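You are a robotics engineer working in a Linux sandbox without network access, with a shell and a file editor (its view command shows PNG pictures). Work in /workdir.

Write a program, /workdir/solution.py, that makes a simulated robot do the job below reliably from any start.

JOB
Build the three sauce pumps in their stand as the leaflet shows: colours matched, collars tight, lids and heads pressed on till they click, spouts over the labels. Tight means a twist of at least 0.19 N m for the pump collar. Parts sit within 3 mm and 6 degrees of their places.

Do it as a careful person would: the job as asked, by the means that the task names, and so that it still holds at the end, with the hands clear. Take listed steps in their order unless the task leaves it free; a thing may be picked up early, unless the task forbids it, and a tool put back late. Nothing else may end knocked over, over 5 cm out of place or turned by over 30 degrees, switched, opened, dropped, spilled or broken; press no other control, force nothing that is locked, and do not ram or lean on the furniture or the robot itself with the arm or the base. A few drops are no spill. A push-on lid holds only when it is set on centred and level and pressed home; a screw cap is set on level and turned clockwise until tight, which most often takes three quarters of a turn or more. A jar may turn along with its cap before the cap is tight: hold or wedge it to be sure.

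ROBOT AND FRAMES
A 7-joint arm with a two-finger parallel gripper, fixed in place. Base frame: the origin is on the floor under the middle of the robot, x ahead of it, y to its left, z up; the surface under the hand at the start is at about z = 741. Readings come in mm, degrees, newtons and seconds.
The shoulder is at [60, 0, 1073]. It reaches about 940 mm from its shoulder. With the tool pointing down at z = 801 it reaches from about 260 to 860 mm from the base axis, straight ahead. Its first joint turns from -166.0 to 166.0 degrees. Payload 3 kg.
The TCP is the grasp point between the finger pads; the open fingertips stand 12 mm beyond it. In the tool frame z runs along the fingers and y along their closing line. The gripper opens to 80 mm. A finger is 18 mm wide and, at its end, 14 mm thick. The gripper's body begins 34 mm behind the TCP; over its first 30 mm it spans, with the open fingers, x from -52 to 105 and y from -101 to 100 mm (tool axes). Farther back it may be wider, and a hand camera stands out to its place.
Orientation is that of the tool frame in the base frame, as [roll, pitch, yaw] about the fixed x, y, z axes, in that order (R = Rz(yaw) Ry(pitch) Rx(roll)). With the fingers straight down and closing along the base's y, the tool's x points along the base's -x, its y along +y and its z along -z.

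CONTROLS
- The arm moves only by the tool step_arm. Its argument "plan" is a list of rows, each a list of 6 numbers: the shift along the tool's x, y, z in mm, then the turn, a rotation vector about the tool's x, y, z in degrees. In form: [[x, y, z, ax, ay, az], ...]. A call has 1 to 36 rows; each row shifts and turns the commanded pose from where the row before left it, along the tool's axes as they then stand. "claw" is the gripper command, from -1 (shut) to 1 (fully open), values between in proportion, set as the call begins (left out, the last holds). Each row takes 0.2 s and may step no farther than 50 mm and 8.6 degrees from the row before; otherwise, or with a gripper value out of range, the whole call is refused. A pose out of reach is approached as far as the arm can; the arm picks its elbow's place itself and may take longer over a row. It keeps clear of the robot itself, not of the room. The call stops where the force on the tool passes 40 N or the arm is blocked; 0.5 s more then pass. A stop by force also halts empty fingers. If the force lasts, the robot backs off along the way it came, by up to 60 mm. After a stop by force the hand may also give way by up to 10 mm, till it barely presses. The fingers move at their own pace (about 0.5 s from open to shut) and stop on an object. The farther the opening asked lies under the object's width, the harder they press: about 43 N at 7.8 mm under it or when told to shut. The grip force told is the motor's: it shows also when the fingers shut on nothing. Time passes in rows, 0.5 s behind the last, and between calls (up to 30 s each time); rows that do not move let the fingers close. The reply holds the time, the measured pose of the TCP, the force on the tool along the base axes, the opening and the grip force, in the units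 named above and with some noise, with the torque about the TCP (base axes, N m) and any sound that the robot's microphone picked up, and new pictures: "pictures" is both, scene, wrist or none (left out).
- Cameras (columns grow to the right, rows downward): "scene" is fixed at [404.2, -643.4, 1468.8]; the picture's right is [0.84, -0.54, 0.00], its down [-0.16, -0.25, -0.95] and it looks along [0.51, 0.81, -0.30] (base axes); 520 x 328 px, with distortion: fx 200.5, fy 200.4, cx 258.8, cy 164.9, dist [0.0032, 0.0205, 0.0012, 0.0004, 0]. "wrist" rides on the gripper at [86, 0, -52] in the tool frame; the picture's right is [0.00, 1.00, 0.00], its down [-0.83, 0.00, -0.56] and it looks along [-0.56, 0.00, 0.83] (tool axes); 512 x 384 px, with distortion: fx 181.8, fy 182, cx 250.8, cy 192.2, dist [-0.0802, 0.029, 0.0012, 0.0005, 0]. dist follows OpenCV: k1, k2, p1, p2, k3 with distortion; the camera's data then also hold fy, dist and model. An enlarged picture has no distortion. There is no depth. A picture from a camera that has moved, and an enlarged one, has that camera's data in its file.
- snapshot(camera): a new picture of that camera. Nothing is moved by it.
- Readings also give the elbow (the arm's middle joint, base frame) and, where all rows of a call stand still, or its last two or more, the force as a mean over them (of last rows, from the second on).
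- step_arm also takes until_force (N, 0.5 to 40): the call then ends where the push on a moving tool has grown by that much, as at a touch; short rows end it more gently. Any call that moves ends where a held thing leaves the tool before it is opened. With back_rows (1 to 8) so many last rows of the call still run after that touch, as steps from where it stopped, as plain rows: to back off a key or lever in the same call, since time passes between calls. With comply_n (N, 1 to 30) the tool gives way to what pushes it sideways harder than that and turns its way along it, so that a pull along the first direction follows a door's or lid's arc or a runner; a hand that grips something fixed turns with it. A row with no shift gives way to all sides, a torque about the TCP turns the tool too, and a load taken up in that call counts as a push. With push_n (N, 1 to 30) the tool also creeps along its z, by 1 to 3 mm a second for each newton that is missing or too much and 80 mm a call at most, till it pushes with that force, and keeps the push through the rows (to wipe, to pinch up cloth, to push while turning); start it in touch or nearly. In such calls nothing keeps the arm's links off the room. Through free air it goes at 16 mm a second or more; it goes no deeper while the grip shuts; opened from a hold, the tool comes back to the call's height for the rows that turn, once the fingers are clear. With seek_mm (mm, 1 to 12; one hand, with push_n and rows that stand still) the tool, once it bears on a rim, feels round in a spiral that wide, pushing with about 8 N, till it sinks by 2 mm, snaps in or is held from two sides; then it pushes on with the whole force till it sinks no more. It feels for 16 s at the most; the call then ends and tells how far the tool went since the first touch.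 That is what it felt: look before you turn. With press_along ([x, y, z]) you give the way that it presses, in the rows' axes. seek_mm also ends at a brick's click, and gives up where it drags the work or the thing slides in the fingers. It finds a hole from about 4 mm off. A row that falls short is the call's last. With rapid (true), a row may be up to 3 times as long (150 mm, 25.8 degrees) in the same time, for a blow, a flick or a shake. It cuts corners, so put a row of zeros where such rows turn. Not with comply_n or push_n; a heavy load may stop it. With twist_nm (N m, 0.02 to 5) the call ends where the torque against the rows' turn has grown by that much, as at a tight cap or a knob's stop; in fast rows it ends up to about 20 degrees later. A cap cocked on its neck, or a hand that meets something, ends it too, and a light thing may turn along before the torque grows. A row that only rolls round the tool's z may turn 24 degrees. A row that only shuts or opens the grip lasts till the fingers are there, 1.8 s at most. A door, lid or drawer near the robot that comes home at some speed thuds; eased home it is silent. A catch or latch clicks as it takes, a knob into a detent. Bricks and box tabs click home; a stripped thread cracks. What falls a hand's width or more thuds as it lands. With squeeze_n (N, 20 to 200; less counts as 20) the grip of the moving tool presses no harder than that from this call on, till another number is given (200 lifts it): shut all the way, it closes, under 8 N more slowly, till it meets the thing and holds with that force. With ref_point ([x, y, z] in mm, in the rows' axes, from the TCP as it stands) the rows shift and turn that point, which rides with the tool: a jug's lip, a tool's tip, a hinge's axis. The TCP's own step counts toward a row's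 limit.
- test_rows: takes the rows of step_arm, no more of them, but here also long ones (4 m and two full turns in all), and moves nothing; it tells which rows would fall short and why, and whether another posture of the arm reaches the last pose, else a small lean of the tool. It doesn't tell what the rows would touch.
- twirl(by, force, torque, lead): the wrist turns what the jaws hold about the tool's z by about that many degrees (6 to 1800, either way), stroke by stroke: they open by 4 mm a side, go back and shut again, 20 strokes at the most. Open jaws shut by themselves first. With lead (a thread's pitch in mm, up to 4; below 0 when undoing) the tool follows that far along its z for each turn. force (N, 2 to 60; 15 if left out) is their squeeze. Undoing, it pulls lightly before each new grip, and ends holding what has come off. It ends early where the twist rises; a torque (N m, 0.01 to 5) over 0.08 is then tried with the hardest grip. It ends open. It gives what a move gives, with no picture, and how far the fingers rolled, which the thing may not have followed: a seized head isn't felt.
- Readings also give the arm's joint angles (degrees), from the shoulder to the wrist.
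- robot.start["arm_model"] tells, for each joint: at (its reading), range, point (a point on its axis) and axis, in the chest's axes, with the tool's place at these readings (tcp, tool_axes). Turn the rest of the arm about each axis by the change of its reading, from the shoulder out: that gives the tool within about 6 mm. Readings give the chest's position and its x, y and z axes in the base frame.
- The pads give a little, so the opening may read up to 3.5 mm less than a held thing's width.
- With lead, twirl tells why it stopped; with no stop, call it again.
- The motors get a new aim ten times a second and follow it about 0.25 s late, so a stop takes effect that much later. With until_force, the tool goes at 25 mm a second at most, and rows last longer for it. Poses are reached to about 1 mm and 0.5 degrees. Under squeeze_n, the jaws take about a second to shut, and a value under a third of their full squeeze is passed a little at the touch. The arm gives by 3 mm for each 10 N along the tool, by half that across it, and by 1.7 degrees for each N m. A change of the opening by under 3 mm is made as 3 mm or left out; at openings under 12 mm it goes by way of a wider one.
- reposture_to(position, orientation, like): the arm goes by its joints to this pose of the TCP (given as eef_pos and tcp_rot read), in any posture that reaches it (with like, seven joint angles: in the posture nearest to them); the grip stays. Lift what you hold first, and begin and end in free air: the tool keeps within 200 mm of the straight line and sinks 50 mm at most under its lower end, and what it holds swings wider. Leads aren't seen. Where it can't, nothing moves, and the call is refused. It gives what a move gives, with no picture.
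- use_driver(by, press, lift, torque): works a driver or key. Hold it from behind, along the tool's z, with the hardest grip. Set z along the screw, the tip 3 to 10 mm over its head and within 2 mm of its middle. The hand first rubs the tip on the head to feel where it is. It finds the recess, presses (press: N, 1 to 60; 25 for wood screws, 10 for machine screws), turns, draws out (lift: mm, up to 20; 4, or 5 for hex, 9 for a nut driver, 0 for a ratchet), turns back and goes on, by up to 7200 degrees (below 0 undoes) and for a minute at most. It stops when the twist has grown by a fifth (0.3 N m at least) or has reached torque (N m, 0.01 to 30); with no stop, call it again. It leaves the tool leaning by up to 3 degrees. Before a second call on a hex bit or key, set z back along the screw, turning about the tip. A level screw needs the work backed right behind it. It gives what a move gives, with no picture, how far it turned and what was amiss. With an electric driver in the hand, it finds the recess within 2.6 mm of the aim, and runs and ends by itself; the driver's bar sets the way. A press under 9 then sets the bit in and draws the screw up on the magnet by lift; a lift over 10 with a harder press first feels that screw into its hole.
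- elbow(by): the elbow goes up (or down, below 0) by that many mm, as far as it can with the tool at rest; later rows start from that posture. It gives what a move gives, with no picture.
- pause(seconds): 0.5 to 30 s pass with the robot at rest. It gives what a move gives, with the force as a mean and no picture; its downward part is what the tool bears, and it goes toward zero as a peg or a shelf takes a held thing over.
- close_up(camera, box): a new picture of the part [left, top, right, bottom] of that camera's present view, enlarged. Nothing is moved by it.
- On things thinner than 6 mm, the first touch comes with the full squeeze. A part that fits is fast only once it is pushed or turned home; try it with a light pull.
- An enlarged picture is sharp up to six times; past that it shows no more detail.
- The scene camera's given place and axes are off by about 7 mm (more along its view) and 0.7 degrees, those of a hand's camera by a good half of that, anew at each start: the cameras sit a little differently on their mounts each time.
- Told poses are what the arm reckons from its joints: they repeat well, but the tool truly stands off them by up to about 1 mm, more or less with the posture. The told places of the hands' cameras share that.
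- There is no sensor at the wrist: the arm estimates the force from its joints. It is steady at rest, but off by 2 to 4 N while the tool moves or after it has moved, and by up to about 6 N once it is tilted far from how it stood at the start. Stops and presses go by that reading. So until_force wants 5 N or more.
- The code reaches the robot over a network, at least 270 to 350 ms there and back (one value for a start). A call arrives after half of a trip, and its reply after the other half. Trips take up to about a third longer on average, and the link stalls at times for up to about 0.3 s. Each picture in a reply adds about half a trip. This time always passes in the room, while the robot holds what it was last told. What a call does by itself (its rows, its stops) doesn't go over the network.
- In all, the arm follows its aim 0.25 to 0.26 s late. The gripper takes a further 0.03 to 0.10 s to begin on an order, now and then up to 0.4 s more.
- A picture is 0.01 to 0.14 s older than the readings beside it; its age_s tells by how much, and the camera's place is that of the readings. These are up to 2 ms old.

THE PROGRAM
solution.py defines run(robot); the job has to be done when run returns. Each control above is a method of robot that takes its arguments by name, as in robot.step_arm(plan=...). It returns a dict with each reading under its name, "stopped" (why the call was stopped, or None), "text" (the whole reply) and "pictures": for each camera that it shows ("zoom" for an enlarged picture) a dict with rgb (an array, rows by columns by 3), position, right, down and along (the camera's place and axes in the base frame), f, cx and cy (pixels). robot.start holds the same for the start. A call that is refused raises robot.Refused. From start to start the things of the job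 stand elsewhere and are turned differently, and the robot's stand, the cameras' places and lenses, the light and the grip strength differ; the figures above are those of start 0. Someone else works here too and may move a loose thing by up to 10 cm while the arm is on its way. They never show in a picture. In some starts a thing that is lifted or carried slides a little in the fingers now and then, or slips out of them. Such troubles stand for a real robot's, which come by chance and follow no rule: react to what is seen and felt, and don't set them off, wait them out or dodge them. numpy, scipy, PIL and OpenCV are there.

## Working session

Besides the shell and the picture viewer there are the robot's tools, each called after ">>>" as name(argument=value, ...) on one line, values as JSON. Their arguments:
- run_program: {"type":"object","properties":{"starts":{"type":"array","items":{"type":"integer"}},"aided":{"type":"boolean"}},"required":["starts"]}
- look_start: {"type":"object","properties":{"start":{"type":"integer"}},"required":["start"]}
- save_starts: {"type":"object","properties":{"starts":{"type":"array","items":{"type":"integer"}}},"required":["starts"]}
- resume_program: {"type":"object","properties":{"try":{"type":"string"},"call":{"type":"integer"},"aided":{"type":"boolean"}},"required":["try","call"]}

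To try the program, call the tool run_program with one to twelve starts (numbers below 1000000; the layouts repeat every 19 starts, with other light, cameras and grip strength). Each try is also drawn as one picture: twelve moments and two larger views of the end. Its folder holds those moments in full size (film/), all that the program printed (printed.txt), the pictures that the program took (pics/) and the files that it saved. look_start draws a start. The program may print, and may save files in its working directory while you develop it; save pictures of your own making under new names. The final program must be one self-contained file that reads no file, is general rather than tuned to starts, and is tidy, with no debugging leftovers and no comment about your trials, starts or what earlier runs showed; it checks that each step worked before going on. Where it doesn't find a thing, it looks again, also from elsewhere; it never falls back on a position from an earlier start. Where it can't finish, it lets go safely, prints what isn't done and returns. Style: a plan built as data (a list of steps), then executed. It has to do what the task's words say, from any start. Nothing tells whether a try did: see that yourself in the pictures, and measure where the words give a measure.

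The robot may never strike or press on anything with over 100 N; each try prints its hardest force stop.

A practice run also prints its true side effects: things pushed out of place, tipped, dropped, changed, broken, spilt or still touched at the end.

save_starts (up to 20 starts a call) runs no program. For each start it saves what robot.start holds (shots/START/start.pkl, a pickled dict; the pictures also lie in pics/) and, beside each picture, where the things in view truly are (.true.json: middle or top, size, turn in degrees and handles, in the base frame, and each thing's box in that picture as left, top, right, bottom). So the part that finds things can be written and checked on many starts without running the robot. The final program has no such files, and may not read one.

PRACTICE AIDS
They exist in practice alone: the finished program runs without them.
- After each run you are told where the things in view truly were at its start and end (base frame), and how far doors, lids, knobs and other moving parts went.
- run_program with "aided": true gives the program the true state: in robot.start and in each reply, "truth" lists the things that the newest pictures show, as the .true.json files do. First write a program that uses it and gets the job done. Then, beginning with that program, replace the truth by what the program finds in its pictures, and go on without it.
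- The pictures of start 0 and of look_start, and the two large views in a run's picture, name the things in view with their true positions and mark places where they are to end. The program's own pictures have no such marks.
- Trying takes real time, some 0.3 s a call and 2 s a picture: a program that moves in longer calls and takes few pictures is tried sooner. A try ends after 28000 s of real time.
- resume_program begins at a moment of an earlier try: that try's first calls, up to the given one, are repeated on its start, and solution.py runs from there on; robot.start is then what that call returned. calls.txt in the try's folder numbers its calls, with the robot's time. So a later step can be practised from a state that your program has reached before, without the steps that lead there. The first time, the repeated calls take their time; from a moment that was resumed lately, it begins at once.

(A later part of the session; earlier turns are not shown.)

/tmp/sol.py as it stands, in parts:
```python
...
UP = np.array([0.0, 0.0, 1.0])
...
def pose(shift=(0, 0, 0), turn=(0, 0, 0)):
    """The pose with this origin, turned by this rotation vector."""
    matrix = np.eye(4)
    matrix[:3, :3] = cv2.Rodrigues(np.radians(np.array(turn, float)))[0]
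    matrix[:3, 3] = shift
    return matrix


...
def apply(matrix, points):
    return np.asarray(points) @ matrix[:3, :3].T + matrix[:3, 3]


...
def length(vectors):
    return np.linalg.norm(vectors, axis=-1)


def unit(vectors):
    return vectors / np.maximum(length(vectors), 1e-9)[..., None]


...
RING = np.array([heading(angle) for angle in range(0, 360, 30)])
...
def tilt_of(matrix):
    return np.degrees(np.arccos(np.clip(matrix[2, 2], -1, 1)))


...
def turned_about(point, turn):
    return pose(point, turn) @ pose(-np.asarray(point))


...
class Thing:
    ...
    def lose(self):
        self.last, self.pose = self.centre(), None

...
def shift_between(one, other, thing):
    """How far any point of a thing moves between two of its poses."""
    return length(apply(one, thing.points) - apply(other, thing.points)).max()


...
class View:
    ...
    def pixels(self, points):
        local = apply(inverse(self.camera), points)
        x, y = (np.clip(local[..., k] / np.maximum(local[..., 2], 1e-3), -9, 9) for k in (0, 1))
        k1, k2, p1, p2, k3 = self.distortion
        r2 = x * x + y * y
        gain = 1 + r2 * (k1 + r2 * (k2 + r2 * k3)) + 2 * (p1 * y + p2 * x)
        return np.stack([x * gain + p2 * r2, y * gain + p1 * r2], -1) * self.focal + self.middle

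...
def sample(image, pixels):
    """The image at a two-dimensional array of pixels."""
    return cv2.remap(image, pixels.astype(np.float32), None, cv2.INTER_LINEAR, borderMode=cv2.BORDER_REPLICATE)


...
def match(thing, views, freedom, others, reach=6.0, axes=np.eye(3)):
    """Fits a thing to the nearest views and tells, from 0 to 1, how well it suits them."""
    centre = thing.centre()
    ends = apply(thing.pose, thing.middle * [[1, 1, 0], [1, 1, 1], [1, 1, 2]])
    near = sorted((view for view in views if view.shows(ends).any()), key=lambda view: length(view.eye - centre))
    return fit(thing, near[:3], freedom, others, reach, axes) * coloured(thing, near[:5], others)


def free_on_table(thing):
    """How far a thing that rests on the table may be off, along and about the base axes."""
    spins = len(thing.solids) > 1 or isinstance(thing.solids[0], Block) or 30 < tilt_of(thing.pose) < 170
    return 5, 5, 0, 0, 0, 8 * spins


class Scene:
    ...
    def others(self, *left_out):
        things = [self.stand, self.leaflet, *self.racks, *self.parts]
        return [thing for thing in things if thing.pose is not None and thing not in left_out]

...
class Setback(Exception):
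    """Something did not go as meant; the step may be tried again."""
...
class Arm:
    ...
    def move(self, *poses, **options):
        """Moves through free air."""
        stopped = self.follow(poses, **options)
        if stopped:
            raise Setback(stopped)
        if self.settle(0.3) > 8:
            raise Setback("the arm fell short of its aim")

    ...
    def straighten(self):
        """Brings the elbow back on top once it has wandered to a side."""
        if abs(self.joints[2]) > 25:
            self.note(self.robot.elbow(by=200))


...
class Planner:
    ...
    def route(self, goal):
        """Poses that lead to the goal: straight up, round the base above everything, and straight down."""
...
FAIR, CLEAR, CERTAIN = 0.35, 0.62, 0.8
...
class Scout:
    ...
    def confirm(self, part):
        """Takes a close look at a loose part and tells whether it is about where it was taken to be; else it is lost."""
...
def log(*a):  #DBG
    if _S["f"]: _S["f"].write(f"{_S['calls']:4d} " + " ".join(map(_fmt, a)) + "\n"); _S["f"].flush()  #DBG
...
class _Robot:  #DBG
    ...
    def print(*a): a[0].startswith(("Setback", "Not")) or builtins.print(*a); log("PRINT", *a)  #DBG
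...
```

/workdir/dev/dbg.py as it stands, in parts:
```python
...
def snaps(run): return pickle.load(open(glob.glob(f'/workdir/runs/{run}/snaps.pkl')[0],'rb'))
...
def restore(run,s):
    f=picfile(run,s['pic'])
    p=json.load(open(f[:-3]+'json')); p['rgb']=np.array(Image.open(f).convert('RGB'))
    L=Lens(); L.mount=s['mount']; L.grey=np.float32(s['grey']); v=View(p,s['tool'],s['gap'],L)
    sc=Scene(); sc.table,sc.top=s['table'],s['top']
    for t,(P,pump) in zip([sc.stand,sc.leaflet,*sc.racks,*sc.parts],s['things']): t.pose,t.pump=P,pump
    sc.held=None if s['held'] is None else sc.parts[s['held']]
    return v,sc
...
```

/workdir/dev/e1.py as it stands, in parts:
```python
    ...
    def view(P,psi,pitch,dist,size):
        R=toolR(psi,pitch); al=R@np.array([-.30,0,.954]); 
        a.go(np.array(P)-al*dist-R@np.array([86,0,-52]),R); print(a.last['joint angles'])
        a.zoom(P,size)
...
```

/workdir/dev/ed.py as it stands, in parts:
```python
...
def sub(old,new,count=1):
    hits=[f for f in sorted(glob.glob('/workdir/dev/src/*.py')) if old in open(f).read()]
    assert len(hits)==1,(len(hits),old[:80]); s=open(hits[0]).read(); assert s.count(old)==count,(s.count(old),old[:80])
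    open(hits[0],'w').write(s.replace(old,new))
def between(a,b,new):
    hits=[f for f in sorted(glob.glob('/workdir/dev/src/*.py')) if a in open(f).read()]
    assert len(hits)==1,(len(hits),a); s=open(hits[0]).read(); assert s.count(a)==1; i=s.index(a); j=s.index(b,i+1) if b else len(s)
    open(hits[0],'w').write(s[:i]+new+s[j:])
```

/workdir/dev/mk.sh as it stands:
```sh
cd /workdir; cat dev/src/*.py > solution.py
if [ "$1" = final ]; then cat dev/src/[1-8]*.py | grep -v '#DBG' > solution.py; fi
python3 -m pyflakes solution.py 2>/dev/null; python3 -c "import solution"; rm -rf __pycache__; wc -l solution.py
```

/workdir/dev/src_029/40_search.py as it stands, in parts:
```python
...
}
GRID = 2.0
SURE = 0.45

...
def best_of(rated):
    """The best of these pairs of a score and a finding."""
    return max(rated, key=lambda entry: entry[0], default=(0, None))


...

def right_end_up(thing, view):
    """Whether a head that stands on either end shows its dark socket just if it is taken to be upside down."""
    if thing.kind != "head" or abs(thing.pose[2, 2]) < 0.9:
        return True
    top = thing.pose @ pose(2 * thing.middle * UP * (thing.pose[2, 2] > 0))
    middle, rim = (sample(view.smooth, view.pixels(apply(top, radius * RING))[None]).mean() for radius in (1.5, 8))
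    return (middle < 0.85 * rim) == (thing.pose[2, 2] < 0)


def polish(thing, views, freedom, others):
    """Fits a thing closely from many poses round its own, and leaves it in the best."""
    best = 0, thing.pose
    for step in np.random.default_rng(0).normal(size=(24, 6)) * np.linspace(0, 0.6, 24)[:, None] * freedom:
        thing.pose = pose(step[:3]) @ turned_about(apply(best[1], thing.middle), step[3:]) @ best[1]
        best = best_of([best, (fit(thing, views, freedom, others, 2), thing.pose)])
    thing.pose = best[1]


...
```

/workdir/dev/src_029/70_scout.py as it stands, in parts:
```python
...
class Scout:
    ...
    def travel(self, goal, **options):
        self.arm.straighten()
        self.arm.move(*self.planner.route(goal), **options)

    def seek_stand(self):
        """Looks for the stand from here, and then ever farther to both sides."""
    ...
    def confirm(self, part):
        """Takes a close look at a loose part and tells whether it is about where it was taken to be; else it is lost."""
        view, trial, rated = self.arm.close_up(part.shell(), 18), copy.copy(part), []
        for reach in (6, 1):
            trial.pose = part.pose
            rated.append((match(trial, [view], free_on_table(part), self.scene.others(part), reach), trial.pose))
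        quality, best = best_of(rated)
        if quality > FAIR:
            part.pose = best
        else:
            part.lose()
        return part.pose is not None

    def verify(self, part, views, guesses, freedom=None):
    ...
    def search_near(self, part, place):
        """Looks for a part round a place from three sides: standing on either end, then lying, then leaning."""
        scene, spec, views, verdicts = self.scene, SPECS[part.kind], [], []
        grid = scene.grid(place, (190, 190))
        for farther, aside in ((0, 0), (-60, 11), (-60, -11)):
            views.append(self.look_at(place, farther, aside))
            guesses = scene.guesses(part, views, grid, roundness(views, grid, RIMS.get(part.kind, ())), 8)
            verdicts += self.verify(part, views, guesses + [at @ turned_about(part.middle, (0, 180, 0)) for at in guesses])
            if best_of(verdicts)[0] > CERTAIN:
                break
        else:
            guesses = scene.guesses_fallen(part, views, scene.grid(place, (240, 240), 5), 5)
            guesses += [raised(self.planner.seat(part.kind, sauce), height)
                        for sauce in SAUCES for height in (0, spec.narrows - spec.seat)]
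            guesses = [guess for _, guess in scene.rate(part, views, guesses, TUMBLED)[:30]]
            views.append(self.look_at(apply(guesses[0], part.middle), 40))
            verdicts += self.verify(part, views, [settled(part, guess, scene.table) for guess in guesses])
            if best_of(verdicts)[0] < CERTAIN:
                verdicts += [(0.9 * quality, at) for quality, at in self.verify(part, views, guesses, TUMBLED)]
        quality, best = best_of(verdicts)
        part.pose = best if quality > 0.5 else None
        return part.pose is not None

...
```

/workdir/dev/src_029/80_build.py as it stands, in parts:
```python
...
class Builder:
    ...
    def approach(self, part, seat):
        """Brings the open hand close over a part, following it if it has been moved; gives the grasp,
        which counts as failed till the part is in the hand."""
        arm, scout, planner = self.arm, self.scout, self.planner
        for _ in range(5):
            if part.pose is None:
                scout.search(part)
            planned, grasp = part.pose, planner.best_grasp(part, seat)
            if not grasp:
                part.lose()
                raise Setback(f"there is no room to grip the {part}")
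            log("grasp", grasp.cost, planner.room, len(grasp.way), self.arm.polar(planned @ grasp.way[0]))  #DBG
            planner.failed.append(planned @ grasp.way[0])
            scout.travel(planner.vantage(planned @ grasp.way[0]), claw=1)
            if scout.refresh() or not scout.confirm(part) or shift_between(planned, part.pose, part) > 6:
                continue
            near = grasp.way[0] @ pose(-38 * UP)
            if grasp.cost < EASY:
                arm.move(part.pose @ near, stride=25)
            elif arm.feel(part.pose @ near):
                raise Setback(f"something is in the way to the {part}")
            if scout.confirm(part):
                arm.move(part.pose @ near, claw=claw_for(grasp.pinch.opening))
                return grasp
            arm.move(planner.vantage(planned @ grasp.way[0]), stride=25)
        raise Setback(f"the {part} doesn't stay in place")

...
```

```bash
cd /workdir/dev; cat > t30.py <<'E'
from dbg import *
import re
stat={'collar':[],'head':[]}
for d in sorted(glob.glob('/workdir/runs/02[5679]_*')):
    run=d.split('/')[-1]
    if not glob.glob(d+'/snaps.pkl'): continue
    kind=None; out=[]
    S={s['pic']:s for s in snaps(run) if s['tag']=='raw'}
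    for l in open(d+'/log.txt'):
        w=l.split()
        if len(w)>2 and w[1]=='STEP': kind='collar' if 'collar' in l else 'head' if 'head' in l else None
        if kind and len(w)>2 and w[1]=='confirm' and w[2]=='True':
            n=int(w[0]); p=np.array([float(x) for x in re.findall(r'\[(.*?)\]',l)[0].split()])
            if n not in S: continue
            v,sc=restore(run,S[n])
            cs=[t for t in sc.parts if t.kind==kind and t.pose is not None and length(t.pose[:3,3]-p)<12]
            if not cs: continue
            t=cs[0]; match(t,[v],free_on_table(t),sc.others(t),6)
            facing=unit(v.eye-apply(t.pose,t.middle*UP))@t.pose[:3,2]
            end=t.pose@pose(2*t.middle*UP*(facing>0))
            a,b=(np.median(sample(v.smooth,v.pixels(apply(end,r*RING))[None])) for r in {'collar':(12,19),'head':(1.5,8)}[kind])
            if tilt_of(t.pose)<2 and a/b>0.8: stat[kind].append(a/b)
            elif abs(facing)>0.2: out.append(f"{kind[0]}{n}:t{tilt_of(t.pose):.0f}:f{facing:.1f}:{a:.0f}/{b:.0f}")
    if out: print(run,' '.join(out))
for k,v in stat.items(): print(k,len(v),np.percentile(v,[0,5,50,95,100]))
E
python t30.py
```

```text
025_start103 h566:t0:f0.7:65/91
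026_start0 h816:t0:f0.9:2/39 h818:t0:f0.7:20/26 h966:t0:f0.7:19/32
026_start14 c721:t89:f-0.4:7/19 c723:t89:f-0.7:2/12 c758:t90:f0.3:16/16
026_start3 c444:t180:f-0.9:9/45 c447:t180:f-1.0:29/68
026_start5 c755:t90:f0.5:17/17
027_start16 h1598:t157:f-0.2:231/231
027_start2 h801:t180:f-0.9:4/104 h804:t180:f-1.0:20/54 h1115:t89:f0.5:14/14
027_start9 h558:t0:f0.9:37/184 h560:t0:f0.7:40/118 h790:t0:f0.7:45/153 h806:t0:f0.9:40/172 h808:t0:f0.7:44/141 h1079:t0:f0.7:46/147
029_start12 c546:t180:f-1.0:7/50 c548:t180:f-1.0:12/48 c591:t90:f0.5:9/9
029_start2 h739:t10:f0.9:205/206 h741:t10:f0.6:154/156
029_start4 c788:t180:f-0.8:3/42 c791:t180:f-1.0:16/49 c835:t90:f0.7:2/5 c837:t90:f0.9:2/5 c852:t0:f1.0:3/21 c857:t0:f0.9:5/37 c859:t0:f0.8:2/24 h1744:t10:f1.0:42/42 h1748:t10:f0.9:57/62 h1750:t10:f0.6:46/54
collar 167 [0.92 0.99 1.04 1.11 1.19]
head 157 [0.85 0.95 0.99 1.02 1.05]
```

```bash
cd /workdir/dev; cat > p.py <<'E'
from ed import *
between('def right_end_up(','def polish(','''def right_end_up(thing, view):
    """Whether the end of a part that faces the camera shows a dark hollow just if it is taken to be its foot."""
    *radii, least = HOLLOWS.get(thing.kind, [np.inf])
    facing = unit(view.eye - apply(thing.pose, thing.middle * UP)) @ thing.pose[:3, Z]
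    if abs(facing) < least:
        return True
    end = thing.pose @ pose(2 * thing.middle * UP * (facing > 0))
    hollow, rim = (np.median(sample(view.smooth, view.pixels(apply(end, radius * RING))[None])) for radius in radii)
    return (hollow < 0.8 * rim) == (facing < 0)


def upended(thing, at):
    return at @ turned_about(thing.middle, (0, 180, 0))


''')
sub('''GRID = 2.0
''','''
# For a part with a hollow foot: a radius within the hollow, one on its rim, and the least cosine at which both show.
HOLLOWS = {"collar": (12, 19, 0.45), "head": (1.5, 8, 0.65)}
GRID = 2.0
''')
sub("[at @ turned_about(part.middle, (0, 180, 0)) for at in guesses]","[upended(part, at) for at in guesses]")
sub('''        quality, best = best_of(rated)
        if quality > FAIR:
            part.pose = best
        else:
            part.lose()
        return part.pose is not None
''','''        quality, trial.pose = best_of(rated)
        if quality > FAIR:
            part.pose = trial.pose if part.kind != "collar" or right_end_up(trial, view) else upended(part, trial.pose)
        else:
            part.lose()
        return part.pose is not None
''')
sub('''            if scout.confirm(part):
                arm.move(part.pose @ near, claw''','''            if scout.confirm(part) and shift_between(planned, part.pose, part) < 20:
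                arm.move(part.pose @ near, claw''')
E
cat ed.py; python p.py; grep -n "def right_end_up" -A16 src/40_search.py; grep -n "def shift_between" -A6 src/*.py
```

```text
import glob
def sub(old,new,count=1):
    hits=[f for f in sorted(glob.glob('/workdir/dev/src/*.py')) if old in open(f).read()]
    assert len(hits)==1,(len(hits),old[:80]); s=open(hits[0]).read(); assert s.count(old)==count,(s.count(old),old[:80])
    open(hits[0],'w').write(s.replace(old,new))
def between(a,b,new):
    hits=[f for f in sorted(glob.glob('/workdir/dev/src/*.py')) if a in open(f).read()]
    assert len(hits)==1,(len(hits),a); s=open(hits[0]).read(); assert s.count(a)==1; i=s.index(a); j=s.index(b,i+1) if b else len(s)
    open(hits[0],'w').write(s[:i]+new+s[j:])
150:def right_end_up(thing, view):
151-    """Whether the end of a part that faces the camera shows a dark hollow just if it is taken to be its foot."""
152-    *radii, least = HOLLOWS.get(thing.kind, [np.inf])
153-    facing = unit(view.eye - apply(thing.pose, thing.middle * UP)) @ thing.pose[:3, Z]
154-    if abs(facing) < least:
155-        return True
156-    end = thing.pose @ pose(2 * thing.middle * UP * (facing > 0))
157-    hollow, rim = (np.median(sample(view.smooth, view.pixels(apply(end, radius * RING))[None])) for radius in radii)
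158-    return (hollow < 0.8 * rim) == (facing < 0)
159-
160-
161-def upended(thing, at):
162-    return at @ turned_about(thing.middle, (0, 180, 0))
163-
164-
165-def polish(thing, views, freedom, others):
166-    """Fits a thing closely from many poses round its own, and leaves it in the best."""
src/20_shapes.py:195:def shift_between(one, other, thing):
src/20_shapes.py-196-    """How far any point of a thing moves between two of its poses."""
src/20_shapes.py-197-    return length(apply(one, thing.points) - apply(other, thing.points)).max()
src/20_shapes.py-198-
src/20_shapes.py-199-
src/20_shapes.py-200-def room_round(thing, at, obstacles):
src/20_shapes.py-201-    """The distance of a thing in this pose from the nearest of these points, up to 40."""
```

```bash
cd /workdir; d=runs/029_start4; awk '($1>=389 && $1<=411) || ($1>=572 && $1<=594)' $d/log.txt | grep -v "true [mtb]\|>" | cut -c1-150 | head -60; cd dev;  python dbg.py 029_start4 401 403 410 584 586 593
```

```text
 389 verify 0.26 0.00 [333.9 472.8 914.5] 5.98
 389 PRINT Setback: the plunger needs a new grip
 390 grasp 12.60 25.00 1 [597.3 27.8 761.6 -3.8 2.8 41.9]
 393 confirm True [519.4 247.9 750.8] [-0.48 0.07] 90.35
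 395 confirm True [519.6 248.2 750.8] [0.22 0.30] 90.35
 399 closed 10.80 [1.1 1.2 -0.90]
 401 grip 3 0.88 [51.2 -0.4 55.4] [2.6 -1.7 -2.3] [0.3 1.7 -0.0]
 403 grip 1 0.97 [51.0 -0.5 55.8] [-0.20 -0.11 0.37] [0.23 -0.09 -0.00]
 403 pump tomato lid 0.91 [0.39 0.54 -0.15] 94.63
 403 pump barrel 0.97 [-0.14 -0.04 0.05] 15.97 0.00
 403       true pump barrel [262.0, 560.0] [761.0, 874.0] yaw -157.00 tilt 0
 403       true pump plunger [262.0, 557.0] [892.0, 985.0] yaw 65.00 tilt 1
 406 lower 0 0 False [-0.8 -1.8 69.9] [2.6 1.6 -0.1]
 411 seat 0.00 [0.75 0.24 0.00] 0.00
 411       true pump barrel [262.0, 560.0] [761.0, 874.0] yaw -157.00 tilt 0
 411 PRINT Setback: the plunger doesn't sit right
 572 verify 0.40 0.00 [683.6 370.0 762.3] 23.06
 572 PRINT Setback: the plunger needs a new grip
 573 grasp 14.85 25.00 1 [725.1 25.6 761.6 -90.5 42.0 -0.3]
 576 confirm True [681.9 380.9 754.5] [-0.17 -0.14] 92.43
 578 confirm True [681.5 380.9 754.5] [-0.39 0.02] 92.43
 582 closed 10.80 [1.8 1.0 -1.7]
 584 grip 44 0.85 [51.4 0.5 56.1] [-0.32 0.28 -0.00] [-0.55 -0.35 0.02]
 586 grip 1 0.97 [51.1 0.4 56.9] [-0.35 -0.13 0.85] [0.36 -0.50 0.00]
 586 pump tomato lid 0.97 [0.11 0.21 -0.05] 94.58
 586 pump barrel 0.99 [-0.39 -0.09 -0.00] 15.92 0.00
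 586       true pump barrel [262.0, 560.0] [761.0, 874.0] yaw -157.00 tilt 0
 586       true pump plunger [262.0, 559.0] [892.0, 985.0] yaw 43.00 tilt 0
 589 lower 0 0 False [-0.5 0.7 60.0] [2.6 1.6 -1.2]
 594 seat 0.00 [0.62 0.40 0.00] 0.00
 594       true pump barrel [261.0, 560.0] [761.0, 874.0] yaw -156.00 tilt 0
 594       true pump plunger [261.0, 559.0] [817.0, 910.0] yaw 41.00 tilt 0
 594 PRINT Setback: the plunger doesn't sit right
```

View /workdir/v/a.png

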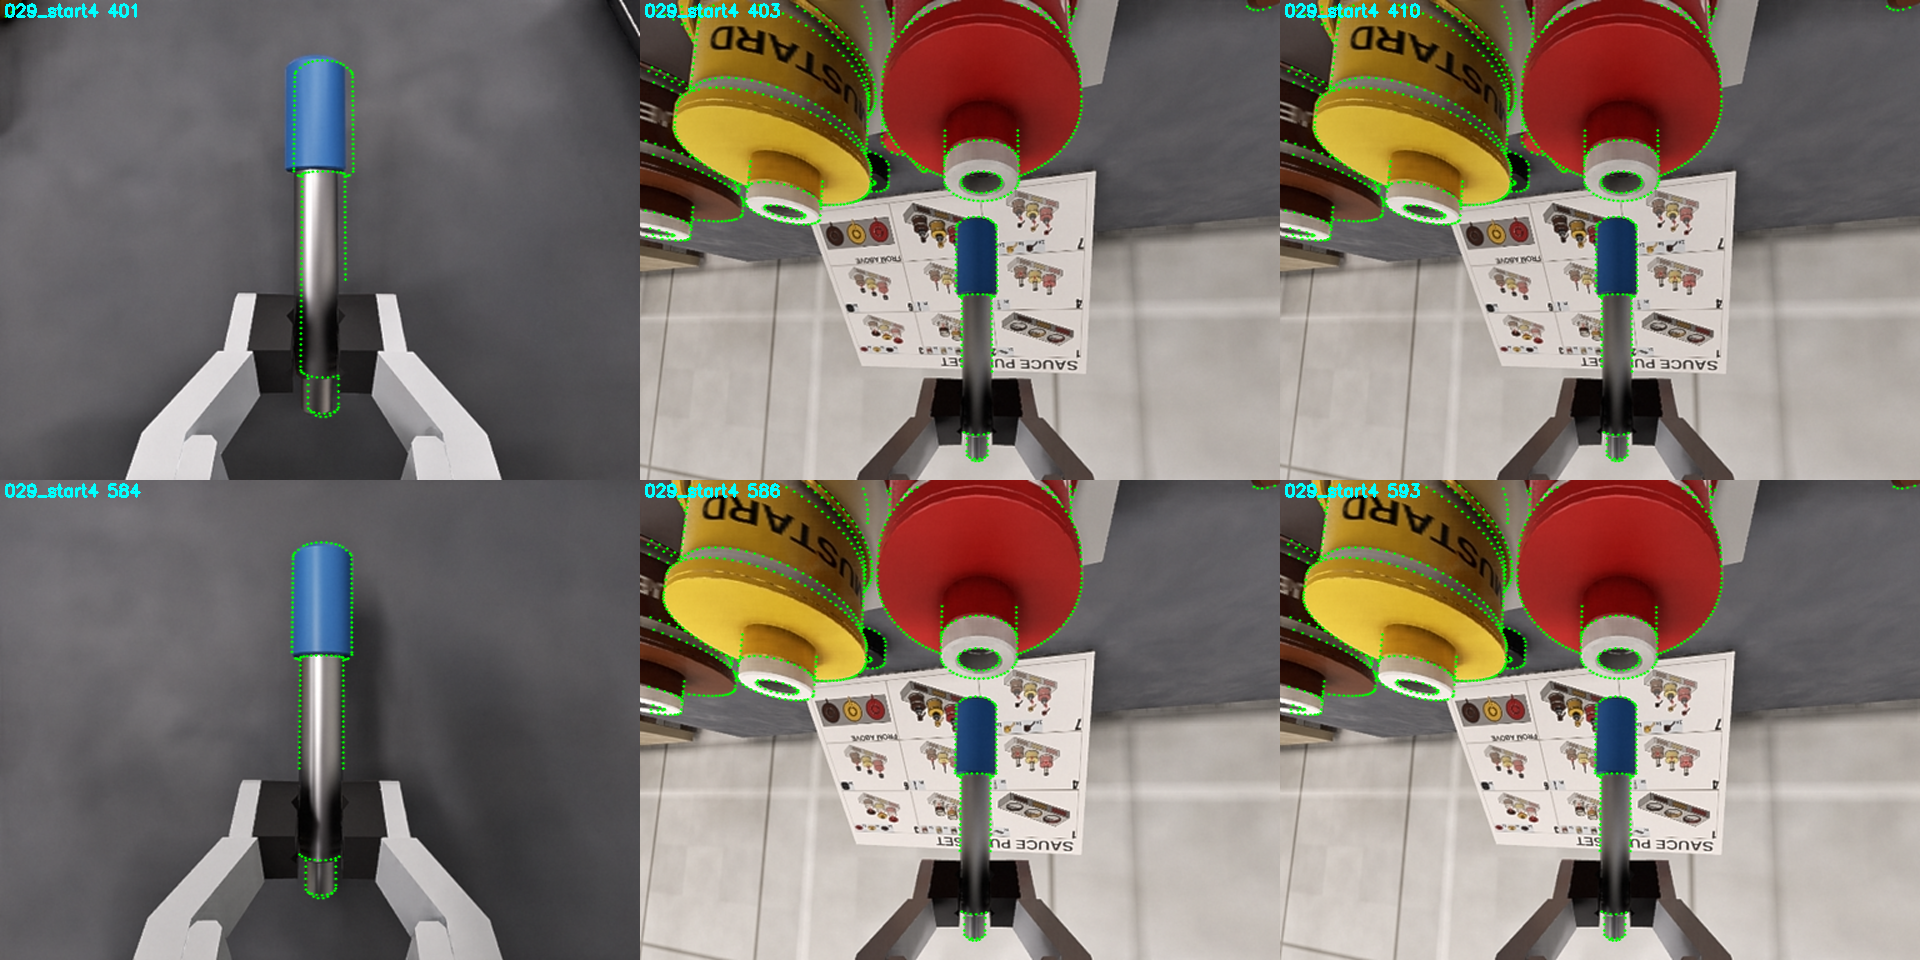

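```bash
cd /workdir; d=runs/029_start4; awk '($1>=402 && $1<=409) || ($1>=585 && $1<=591)' $d/log.txt | grep ">" | cut -c1-330; awk '($1>=402 && $1<=409) || ($1>=585 && $1<=590)' $d/moves.txt | cut -c1-260; cat dev/src/50_arm.py
```

```text
 404    > step_arm ["out of reach, approached as far as the arm can: row 3 (row 3: the arm would meet the robot's body; short by 3."] 10.80
 409    > step_arm ['heard: thud'] 27.80
402 step_arm 17 {} 706.6 [253.0, 552.4, 966.9] [179.6, 50.0, -149.3] F[1.3, 1.3, -2.2] T[0.06, -0.1, -0.28] 10.8 q[144.6, 27.3, -76.1, 132.9, -70.5, 8.9, 115.9]
404 step_arm 3 {'until_force': 7.0} 708.7 [252.8, 552.5, 957.0] [179.5, 50.0, -149.4] F[2.5, 1.5, -0.4] T[-0.14, 0.25, -0.2] 10.8 q[143.6, 29.6, -75.2, 132.7, -70.8, 7.3, 117.8]
405 step_arm 2 {'until_force': 7.0} 709.9 [252.7, 552.5, 957.0] [179.5, 50.0, -149.4] F[2.5, 1.5, -0.3] T[-0.15, 0.28, -0.19] 10.8 q[143.6, 29.6, -75.2, 132.7, -70.8, 7.3, 117.8]
406 step_arm 22 {'until_force': 7.0} 715.1 [252.7, 552.5, 957.0] [179.5, 50.0, -149.4] F[2.6, 1.6, -0.1] T[-0.15, 0.29, -0.18] 10.8 q[143.6, 29.6, -75.2, 132.7, -70.8, 7.3, 117.8]
407 step_arm 14 {} 718.8 [251.9, 550.8, 1025.5] [179.5, 50.0, -149.4] F[1.6, 2.8, -1.2] T[-0.16, 0.08, -0.48] 10.8 q[157.9, 13.3, -87.0, 133.4, -69.9, 20.6, 106.7]
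408 step_arm 14 {} 723.5 [250.7, 550.0, 1094.7] [179.5, 50.0, -149.4] F[1.9, 1.2, -2.8] T[0.01, -0.08, -0.33] 10.8 q[119.7, -7.4, -43.1, 131.0, -74.2, 38.8, 99.8]
409 step_arm 1 {'claw': -0.30000000000000004} 724.8 [250.7, 550.1, 1094.6] [179.6, 50.0, -149.4] F[1.8, 1.5, -2.5] T[-0.02, -0.08, -0.33] 27.8 q[119.7, -7.4, -43.1, 131.0, -74.2, 38.8, 99.8]
585 step_arm 21 {} 1052.1 [253.6, 554.0, 966.9] [-179.3, 50.4, -148.2] F[2.0, 2.0, -1.6] T[-0.11, -0.06, -0.27] 10.8 q[138.9, 21.1, -68.9, 131.6, -78.3, 15.2, 119.3]
587 step_arm 3 {'until_force': 7.0} 1054.1 [253.5, 554.0, 955.0] [-179.3, 49.6, -147.7] F[1.8, 1.5, -1.5] T[-0.08, -0.03, -0.16] 10.8 q[140.2, 26.5, -71.5, 131.7, -74.7, 9.8, 118.7]
588 step_arm 1 {'until_force': 7.0} 1055.2 [252.6, 554.7, 953.5] [-179.9, 49.9, -148.1] F[2.3, 2.6, -2.2] T[-0.07, 0.05, -0.35] 10.8 q[141.3, 28.6, -72.8, 131.8, -74.0, 7.9, 119.5]
589 step_arm 22 {'until_force': 7.0} 1060.4 [252.8, 554.9, 948.0] [-179.9, 49.9, -148.1] F[2.6, 1.6, -1.2] T[-0.07, 0.15, -0.11] 10.8 q[141.4, 30.8, -73.2, 131.7, -72.9, 6.2, 119.9]
590 step_arm 13 {} 1063.9 [252.0, 555.1, 1007.3] [-179.9, 49.9, -148.1] F[2.4, 1.4, -1.1] T[-0.13, 0.11, -0.32] 10.8 q[149.7, 16.5, -79.5, 132.7, -70.8, 17.4, 108.7]
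# ---------------------------------------------------------------- the arm

DOWN = np.diag([-1.0, 1.0, -1.0, 1.0])
WRIST_RANGE = (-105, 195)
STRETCH_RANGE = (205, 711)
UPPER_ARM, FOREARM, LEAST_BEND = 327, 393, -22
THREAD_PITCH = 3.0
MOST_TWIST = 0.65


class Setback(Exception):
    """Something did not go as meant; the step may be tried again."""


def aimed(point, yaw, pitch=0.0, roll=0.0):
    """The tool at a point, fingers down and camera looking toward yaw; pitch leans the fingers that way."""
    return pose(point, yaw * UP) @ pose(turn=(0, -pitch, 0)) @ pose(turn=(roll, 0, 0)) @ DOWN


def leaning(start, end):
    """The smallest turn, as a rotation vector, that takes one direction to another."""
    axis = np.cross(start, end)
    return unit(axis) * np.degrees(np.arctan2(length(axis), np.dot(start, end)))


def claw_for(gap):
    return float(gap) / 40 - 1


class Arm:
    """The robot's controls in terms of poses: aim is the commanded pose, tool the measured one, and grip
    that of the held part in the tool frame. The twists read with open fingers tell that reading's zero."""

    def __init__(self, robot):
        self.robot, self.lens, self.clicked = robot, Lens(), False
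        self.held, self.grip, self.idle_twists = None, np.eye(4), deque(maxlen=14)
        self.note(robot.start)
        self.aim = self.tool
        chest = np.array(robot.start["chest axes"], float)
        self.shoulder = np.array(robot.start["chest position"]) + robot.start["arm_model"]["point"][1] @ chest
        self.wide = View(robot.snapshot(camera="wrist")["pictures"]["wrist"], self.tool, self.gap, self.lens)
        self.lens.balance([self.wide])

    def note(self, reply):
        self.tool = pose(reply["eef_pos"])
        self.tool[:3, :3] = Rotation.from_euler("xyz", reply["tcp_rot"], degrees=True).as_matrix()
        self.gap, self.joints = reply["finger_gap"], reply["joint angles"]
        self.force, self.torque = np.array(reply["ft_force"]), np.array(reply["ft_torque"])
        if reply["gripper_force"] < 5:
            self.idle_twists.append(self.torque[2])
        heard = " ".join(line for line in reply["text"].splitlines() if line.startswith("heard"))
        self.clicked |= "snap" in heard or "click" in heard
        if self.held:
            self.held.pose = self.tool @ self.grip
        return reply

    def view_of(self, picture):
        """The view in a picture; the camera's told place tells where the tool has come to rest."""
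        self.tool = camera_of(picture) @ inverse(self.wide.told) @ self.wide.tool
        if self.held:
            self.held.pose = self.tool @ self.grip
        return View(picture, self.tool, self.gap, self.lens)

    def look(self):
        return self.view_of(self.robot.snapshot(camera="wrist")["pictures"]["wrist"])

    def close_up(self, points, margin=10):
        """An enlarged view of these points."""
        pixels = self.wide.pixels(apply(self.wide.tool @ inverse(self.tool), points))
        size = self.wide.size
        low, high = np.clip([pixels.min(0) - margin, pixels.max(0) + margin], 0, size)
        half = size / 2 * np.clip(((high - low) / size).max(), 1 / 6, 1)
        middle = np.clip((low + high) / 2, half, size - half)
        reply = self.robot.close_up(camera="wrist", box=[*map(float, middle - half), *map(float, middle + half)])
        return self.view_of(reply["pictures"]["zoom"])

    def polar(self, tool):
        """A pose as the arm meets it: distance, bearing, height, the wrist's turn and the lean."""
        offset = tool[:3, 3] - self.shoulder
        local = pose(turn=-bearing(offset) * UP) @ tool
        lean = leaning(-UP, local[:3, 2])
        wrist = wrap(bearing(-(pose(turn=-lean) @ local)[:, 0]) - 45) + 45
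        return np.array([length(offset[:2]), bearing(offset), tool[2, 3], wrist, *lean[:2]])

    def from_polar(self, distance, angle, height, wrist=0.0, lean_x=0.0, lean_y=0.0):
        point = self.shoulder * [1, 1, 0] + distance * heading(angle) + height * UP
        return pose(point, angle * UP) @ pose(turn=(lean_x, lean_y, 0)) @ aimed((0, 0, 0), wrist)

    def stretch(self, tool):
        """The distance from the shoulder to the wrist at this pose."""
        shoulder = apply(inverse(tool), self.shoulder)
        return np.hypot(shoulder[2] + 207, length(shoulder[:2]) - 88)

    def bend(self, tool):
        """By how much the tool points down more steeply than the forearm at this pose."""
        wrist = apply(tool, 88 * heading(bearing(apply(inverse(tool), self.shoulder))) - 207 * UP) - self.shoulder
        outward, stretch = heading(bearing(wrist)), length(wrist)
        forearm = np.arccos(np.clip((FOREARM ** 2 + stretch ** 2 - UPPER_ARM ** 2) / (2 * FOREARM * stretch), -1, 1))
        slope, aim = (bearing([way @ outward, -way[2]]) for way in (wrist, tool[:3, Z]))
        return aim - slope - np.degrees(forearm) - 12

    def reaches(self, tool):
        return (STRETCH_RANGE[0] <= self.stretch(tool) <= STRETCH_RANGE[1] and self.bend(tool) > LEAST_BEND
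                and WRIST_RANGE[0] <= self.polar(tool)[3] <= WRIST_RANGE[1])

    def within_reach(self, tool):
        """This pose, shifted toward the base or away from it as far as the arm needs."""
        outward = heading(bearing(tool[:3, 3] - self.shoulder))
        for _ in range(4):
            stretch = self.stretch(tool)
            tool = pose(outward * (np.clip(stretch, STRETCH_RANGE[0] + 5, STRETCH_RANGE[1] - 2) - stretch)) @ tool
        return tool

    def send(self, rows, **options):
        for start in range(0, len(rows), 36):
            reply = self.note(self.robot.step_arm(plan=np.array(rows[start:start + 36], float).tolist(), **options))
            if reply["stopped"]:
                break
        return reply["stopped"]

    def follow(self, poses, stride=48.0, swing=8.4, **options):
        """Runs straight from pose to pose; returns why it stopped early, or None."""
        rows, here = [], self.aim
        for goal in poses:
            shift, turn = (goal - here)[:3, 3], turn_of(inverse(here) @ goal)
            count = int(max(length(shift) / stride, length(turn) / swing)) + 1
            rows += [[*(shift / count) @ (here @ pose(turn=turn * index / count))[:3, :3], *(turn / count)]
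                     for index in range(count)]
            here = goal
        stopped = self.send(np.round(rows, 5), **options)
        self.aim = self.tool if stopped else here
        return stopped

    def settle(self, trust):
        """In free air the tool stands at its aim, so the readings correct the reckoning of it."""
        error = inverse(self.aim) @ self.tool
        if length(error[:3, 3]) > 3 or length(turn_of(error)) > 1.5:
            trust = 1.0
        self.aim = self.aim @ pose(trust * error[:3, 3], trust * turn_of(error))
        return length(error[:3, 3]) + length(turn_of(error))

    def move(self, *poses, **options):
        """Moves through free air."""
        stopped = self.follow(poses, **options)
        if stopped:
            raise Setback(stopped)
        if self.settle(0.3) > 8:
            raise Setback("the arm fell short of its aim")

    def feel(self, goal, force=7.0, stride=5.0):
        """Moves slowly toward a pose and tells whether it met something on the way."""
        way = unit((goal - self.aim)[:3, 3])
        stopped = self.follow([goal], stride=stride, until_force=force)
        if stopped and "force" not in stopped:
            raise Setback(stopped)
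        if stopped:
            self.aim = pose(way * ((self.tool - goal)[:3, 3] @ way)) @ goal
        return bool(stopped)

    def creep(self, goal):
        """Comes down slowly to a pose in free air, and so reaches it exactly."""
        if not self.feel(raised(goal, 2)):
            self.settle(1.0)
            self.feel(goal)

    def bear_down(self, force):
        """Presses down on what the fingers hold with about this force, and keeps pressing."""
        for _ in range(3 * bool(force)):
            self.follow([raised(self.aim, (self.force[2] - force) / 2.4)], stride=3)

    def twist(self, angles, force):
        """Turns what the fingers hold clockwise by these angles, bearing down on it with this force;
        gives the mean twist (N m) over the last of them."""
        twists = []
        self.bear_down(force)
        for angle in angles:
            sink = (force - self.force[2]) / 5 + THREAD_PITCH * angle / 360 if force else 0
            stopped = self.follow([self.aim @ pose(sink * UP, angle * UP)], swing=23.5, twist_nm=MOST_TWIST)
            if stopped:
                log("twist stopped", stopped[:60])  #DBG
                return MOST_TWIST * ("torque" in stopped)
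            twists.append(self.torque[2] - np.mean(self.idle_twists))
        log("twist", self.tool[2, 3], self.force, np.array(twists), np.mean(self.idle_twists), np.mean(twists[-8:]))  #DBG
        return np.mean(twists[-8:])

    def ease(self):
        """Takes the load off what the tool presses on."""
        for _ in range(2):
            if length((self.tool - self.aim)[:3, 3]) > 1.5:
                self.follow([self.tool], stride=5)

    def roll(self, angle):
        """Turns briskly about the tool's own axis in free air."""
        self.move(*(self.aim @ pose(turn=share * angle * UP) for share in (0.5, 1)), swing=23.5)

    def set_gap(self, gap, **options):
        self.send([[0] * 6], claw=claw_for(gap), **options)

    def shut(self, gently):
        """Shuts the fingers; if gently, they first meet the thing slowly and with their least force."""
        if gently:
            self.set_gap(0, squeeze_n=20)
        self.set_gap(0, **{"squeeze_n": 200} if gently else {})

    def loose_gap(self):
        """The opening that frees what the fingers hold."""
        return np.clip(self.gap + 16, 28, 80)

    def holds_something(self):
        return self.gap > 1.5

    def straighten(self):
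        """Brings the elbow back on top once it has wandered to a side."""
        if abs(self.joints[2]) > 25:
            self.note(self.robot.elbow(by=200))
```

```bash
cd /workdir/dev; cat > p.py <<'E'
from ed import *
sub('''            self.aim = pose(way * ((self.tool - goal)[:3, 3] @ way)) @ goal
        return bool(stopped)
''','''            self.aim = pose(way * ((self.tool - goal)[:3, 3] @ way)) @ goal
        elif length((self.tool - goal)[:3, 3]) > 5 + 0.4 * force:
            raise Setback("the arm fell short of its aim")
        return bool(stopped)
''')
sub('''        self.arm.move(*self.planner.route(goal), **options)
''','''        self.arm.move(*self.planner.route(goal), **options)
        self.arm.straighten()
''')
E
python p.py; sh mk.sh; cat fake.py | head -70; grep -c elbow ../runs/029_*/moves.txt ../runs/025_*/moves.txt; grep -h -B1 " elbow " ../runs/029_start4/moves.txt | cut -c1-200 | head -12
```

```text
2101 solution.py
# dry run: a kinematic stand-in that checks the code paths for crashes
from off import *
import os
n=int(sys.argv[1]); os.makedirs(f'/tmp/fk{n}',exist_ok=True); os.chdir(f'/tmp/fk{n}'); P=load(n) if 0 else None
st=pickle.load(open('/workdir/shots/0/start.pkl','rb'))
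class R:
    Refused=ValueError
    def __init__(s):
        s.start=st; s.T=pose(st['eef_pos'])@DOWN; s.C=inverse(s.T)@camera_of(st['pictures']['wrist']); s.gap=80; s.rows=0; s.b=None
    def pic(s):
        C=s.T@s.C; return dict(st['pictures']['wrist'],position=C[:3,3],right=C[:3,0],down=C[:3,1],along=C[:3,2])
    def snapshot(s,camera): return dict(text='',pictures=dict(wrist=s.pic()))
    def close_up(s,camera,box): return dict(text='',pictures=dict(zoom=s.pic()))
    def step_arm(s,plan,claw=None,until_force=0,**k):
        assert 1<=len(plan)<=36
        for r in plan:
            assert length(r[:3])<=50 and (length(r[3:])<=8.6 or (abs(r[5])<=24 and length(r[3:5])<1e-9 and length(r[:2])<1e-9)),r
            s.T=s.T@pose(r[:3],r[3:]); s.rows+=1
            a=sol._S['arm']
            if not a.reaches(s.T): sol.log('UNREACH',a.polar(s.T),a.stretch(s.T))
        if claw is not None: s.gap=40*(claw+1) if claw>-1 else s.w
        return dict(st,eef_pos=s.T[:3,3].round(1),tcp_rot=Rotation.from_matrix(s.T[:3,:3]).as_euler('xyz',degrees=True).round(1),finger_gap=s.gap,gripper_force=40*(s.gap==getattr(s,"w",0)),ft_torque=[0,0,.4*(s.gap==41)],ft_force=[0,0,20],text='heard: snap'*(until_force==22))
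r=R()
def survey(s):
    sc=scene(n); s.scene.table,s.scene.top=sc.table,sc.top
    for a,b in zip([s.scene.stand,s.scene.leaflet,*s.scene.racks,*s.scene.parts],[sc.stand,sc.leaflet,*sc.racks,*sc.parts]): a.pose=b.pose
sol.Scout.survey=survey; sol.fit=lambda *a,**k:.9; sol.match=lambda *a,**k:.9; sol.coloured=lambda *a:1
pk=sol.Builder.approach
def pick(s,part,seat=None): g=pk(s,part,seat); r.w=g.pinch.width; return g
sol.Builder.approach=pick
tl=sol.Builder.thread_left; sol.Builder.thread_left=lambda *a:0*tl(*a); sol.FAULTS=0
sol.run(r); print(r.rows,sol._S['calls'])
../runs/029_start1/moves.txt:11
../runs/029_start10/moves.txt:17
../runs/029_start12/moves.txt:11
../runs/029_start16/moves.txt:8
../runs/029_start2/moves.txt:13
../runs/029_start4/moves.txt:47
../runs/029_start9/moves.txt:11
../runs/025_start101/moves.txt:11
../runs/025_start102/moves.txt:9
../runs/025_start103/moves.txt:16
../runs/025_start104/moves.txt:8
../runs/025_start105/moves.txt:13
../runs/025_start106/moves.txt:7
../runs/025_start107/moves.txt:10
../runs/025_start108/moves.txt:7
../runs/025_start109/moves.txt:7
../runs/025_start110/moves.txt:13
35 step_arm 26 {} 43.2 [325.6, 457.5, 951.2] [-179.9, 0.1, 59.9] F[0.7, 0.3, 0.2] T[0.04, -0.07, 0.06] 80.0 q[24.4, 7.6, 35.6, 129.9, -6.2, 44.1, -175.6]
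40 elbow 0 {'by': 200} 73.5 [325.6, 457.5, 951.1] [-179.9, 0.1, 59.8] F[0.6, 0.4, 0.1] T[0.03, -0.06, 0.05] 80.0 q[24.4, 7.6, 35.6, 129.9, -6.2, 44.1, -175.5]
--
248 step_arm 4 {} 465.0 [3.5, 441.7, 887.9] [179.9, -0.1, -82.5] F[-0.4, -0.2, -1.2] T[0.09, -0.07, 0.03] 30.5 q[66.1, 2.4, 30.8, 147.8, -2.2, 30.2, 1.3]
250 elbow 0 {'by': 200} 466.8 [3.1, 441.7, 887.8] [179.9, -0.1, -82.5] F[-0.7, 0.1, -1.2] T[0.09, -0.1, 0.02] 30.5 q[66.2, 2.4, 30.8, 147.8, -2.2, 30.2, 1.4]
--
412 step_arm 2 {} 728.1 [251.3, 549.9, 1142.6] [179.6, 50.0, -149.4] F[1.0, 2.3, -1.4] T[-0.15, -0.09, -0.35] 27.8 q[119.1, -11.9, -40.5, 128.6, -70.1, 43.8, 93.0]
413 elbow 0 {'by': 200} 729.2 [251.3, 549.9, 1142.4] [179.6, 50.0, -149.4] F[1.0, 2.2, -1.3] T[-0.15, -0.12, -0.32] 27.8 q[119.1, -11.9, -40.5, 128.6, -70.1, 43.8, 93.0]
414 step_arm 11 {'claw': 1} 732.7 [262.1, 560.3, 974.9] [179.8, 0.2, -109.6] F[0.6, 1.6, -0.9] T[-0.17, 0.08, 0.04] 80.0 q[109.3, 18.5, -41.6, 114.6, 15.7, 52.3, -10.8]
421 elbow 0 {'by': 200} 738.3 [262.1, 560.2, 974.8] [179.9, 0.2, -109.7] F[1.1, 0.9, -0.3] T[-0.09, 0.07, -0.07] 80.0 q[91.0, 15.1, -21.9, 115.0, 7.4, 51.0, -5.1]
--
475 step_arm 8 {'claw': 1} 837.2 [500.2, 449.7, 975.2] [179.8, 0.1, -134.1] F[1.0, 1.3, -1.1] T[-0.18, 0.07, 0.07] 80.0 q[70.8, 21.7, -27.6, 106.7, 12.4, 54.5, -8.3]
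```

```bash
cd /workdir; grep -c "out of reach" runs/02[5679]_*/log.txt | grep -v ":0"; grep -h "out of reach" runs/02[579]_*/log.txt | cut -c1-170 | head -20; cd dev; seq 0 18 | xargs -P2 -I{} sh -c 'echo {} $(python fake.py {} | tail -2)'
```

```text
runs/025_start101/log.txt:11
runs/025_start102/log.txt:9
runs/025_start103/log.txt:16
runs/025_start104/log.txt:8
runs/025_start105/log.txt:13
runs/025_start106/log.txt:7
runs/025_start107/log.txt:10
runs/025_start108/log.txt:7
runs/025_start109/log.txt:7
runs/025_start110/log.txt:13
runs/026_start0/log.txt:14
runs/026_start11/log.txt:13
runs/026_start14/log.txt:14
runs/026_start15/log.txt:25
runs/026_start3/log.txt:23
runs/026_start5/log.txt:15
runs/026_start7/log.txt:2
runs/026_start8/log.txt:16
runs/027_start1/log.txt:4
runs/027_start10/log.txt:5
runs/027_start12/log.txt:15
runs/027_start16/log.txt:33
runs/027_start2/log.txt:10
runs/027_start4/log.txt:18
runs/027_start6/log.txt:6
runs/027_start9/log.txt:12
runs/029_start1/log.txt:11
runs/029_start10/log.txt:17
runs/029_start12/log.txt:11
runs/029_start16/log.txt:8
runs/029_start2/log.txt:13
runs/029_start4/log.txt:48
runs/029_start9/log.txt:11
   5    > elbow ['out of reach, approached as far as the arm can: row 1'] 80.00
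  43    > elbow ['out of reach, approached as far as the arm can: row 1'] 80.00
  81    > elbow ['out of reach, approached as far as the arm can: row 1'] 28.30
 343    > elbow ['out of reach, approached as far as the arm can: row 1'] 80.00
 407    > elbow ['out of reach, approached as far as the arm can: row 1'] 80.00
 478    > elbow ['out of reach, approached as far as the arm can: row 1'] 80.00
 927    > elbow ['out of reach, approached as far as the arm can: row 1'] 56.80
 988    > elbow ['out of reach, approached as far as the arm can: row 1'] 55.90
1051    > elbow ['out of reach, approached as far as the arm can: row 1'] 55.90
1074    > elbow ['out of reach, approached as far as the arm can: row 1'] 55.90
1096    > elbow ['out of reach, approached as far as the arm can: row 1'] 56.10
   2    > elbow ['out of reach, approached as far as the arm can: row 1'] 79.90
   5    > elbow ['out of reach, approached as far as the arm can: row 1'] 79.90
   8    > elbow ['out of reach, approached as far as the arm can: row 1'] 79.90
  49    > elbow ['out of reach, approached as far as the arm can: row 1'] 79.90
 286    > elbow ['out of reach, approached as far as the arm can: row 1'] 56.30
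 347    > elbow ['out of reach, approached as far as the arm can: row 1'] 56.30
 407    > elbow ['out of reach, approached as far as the arm can: row 1'] 56.20
 429    > elbow ['out of reach, approached as far as the arm can: row 1'] 56.30
 510    > elbow ['out of reach, approached as far as the arm can: row 1'] 56.20
0 The three pumps are built. 1671 428
1 The three pumps are built. 1706 430
2 The three pumps are built. 1667 428
3 The three pumps are built. 1646 432
4 The three pumps are built. 1685 428
6 The three pumps are built. 1614 429
5 The three pumps are built. 1834 446
7 The three pumps are built. 1711 432
8 The three pumps are built. 1675 432
10 The three pumps are built. 1680 428
9 The three pumps are built. 1789 428
11 The three pumps are built. 1685 432
13 The three pumps are built. 1674 432
12 The three pumps are built. 1678 428
15 The three pumps are built. 1817 447
14 The three pumps are built. 1673 432
16 The three pumps are built. 1719 428
17 The three pumps are built. 1629 428
18 The three pumps are built. 1712 436
```

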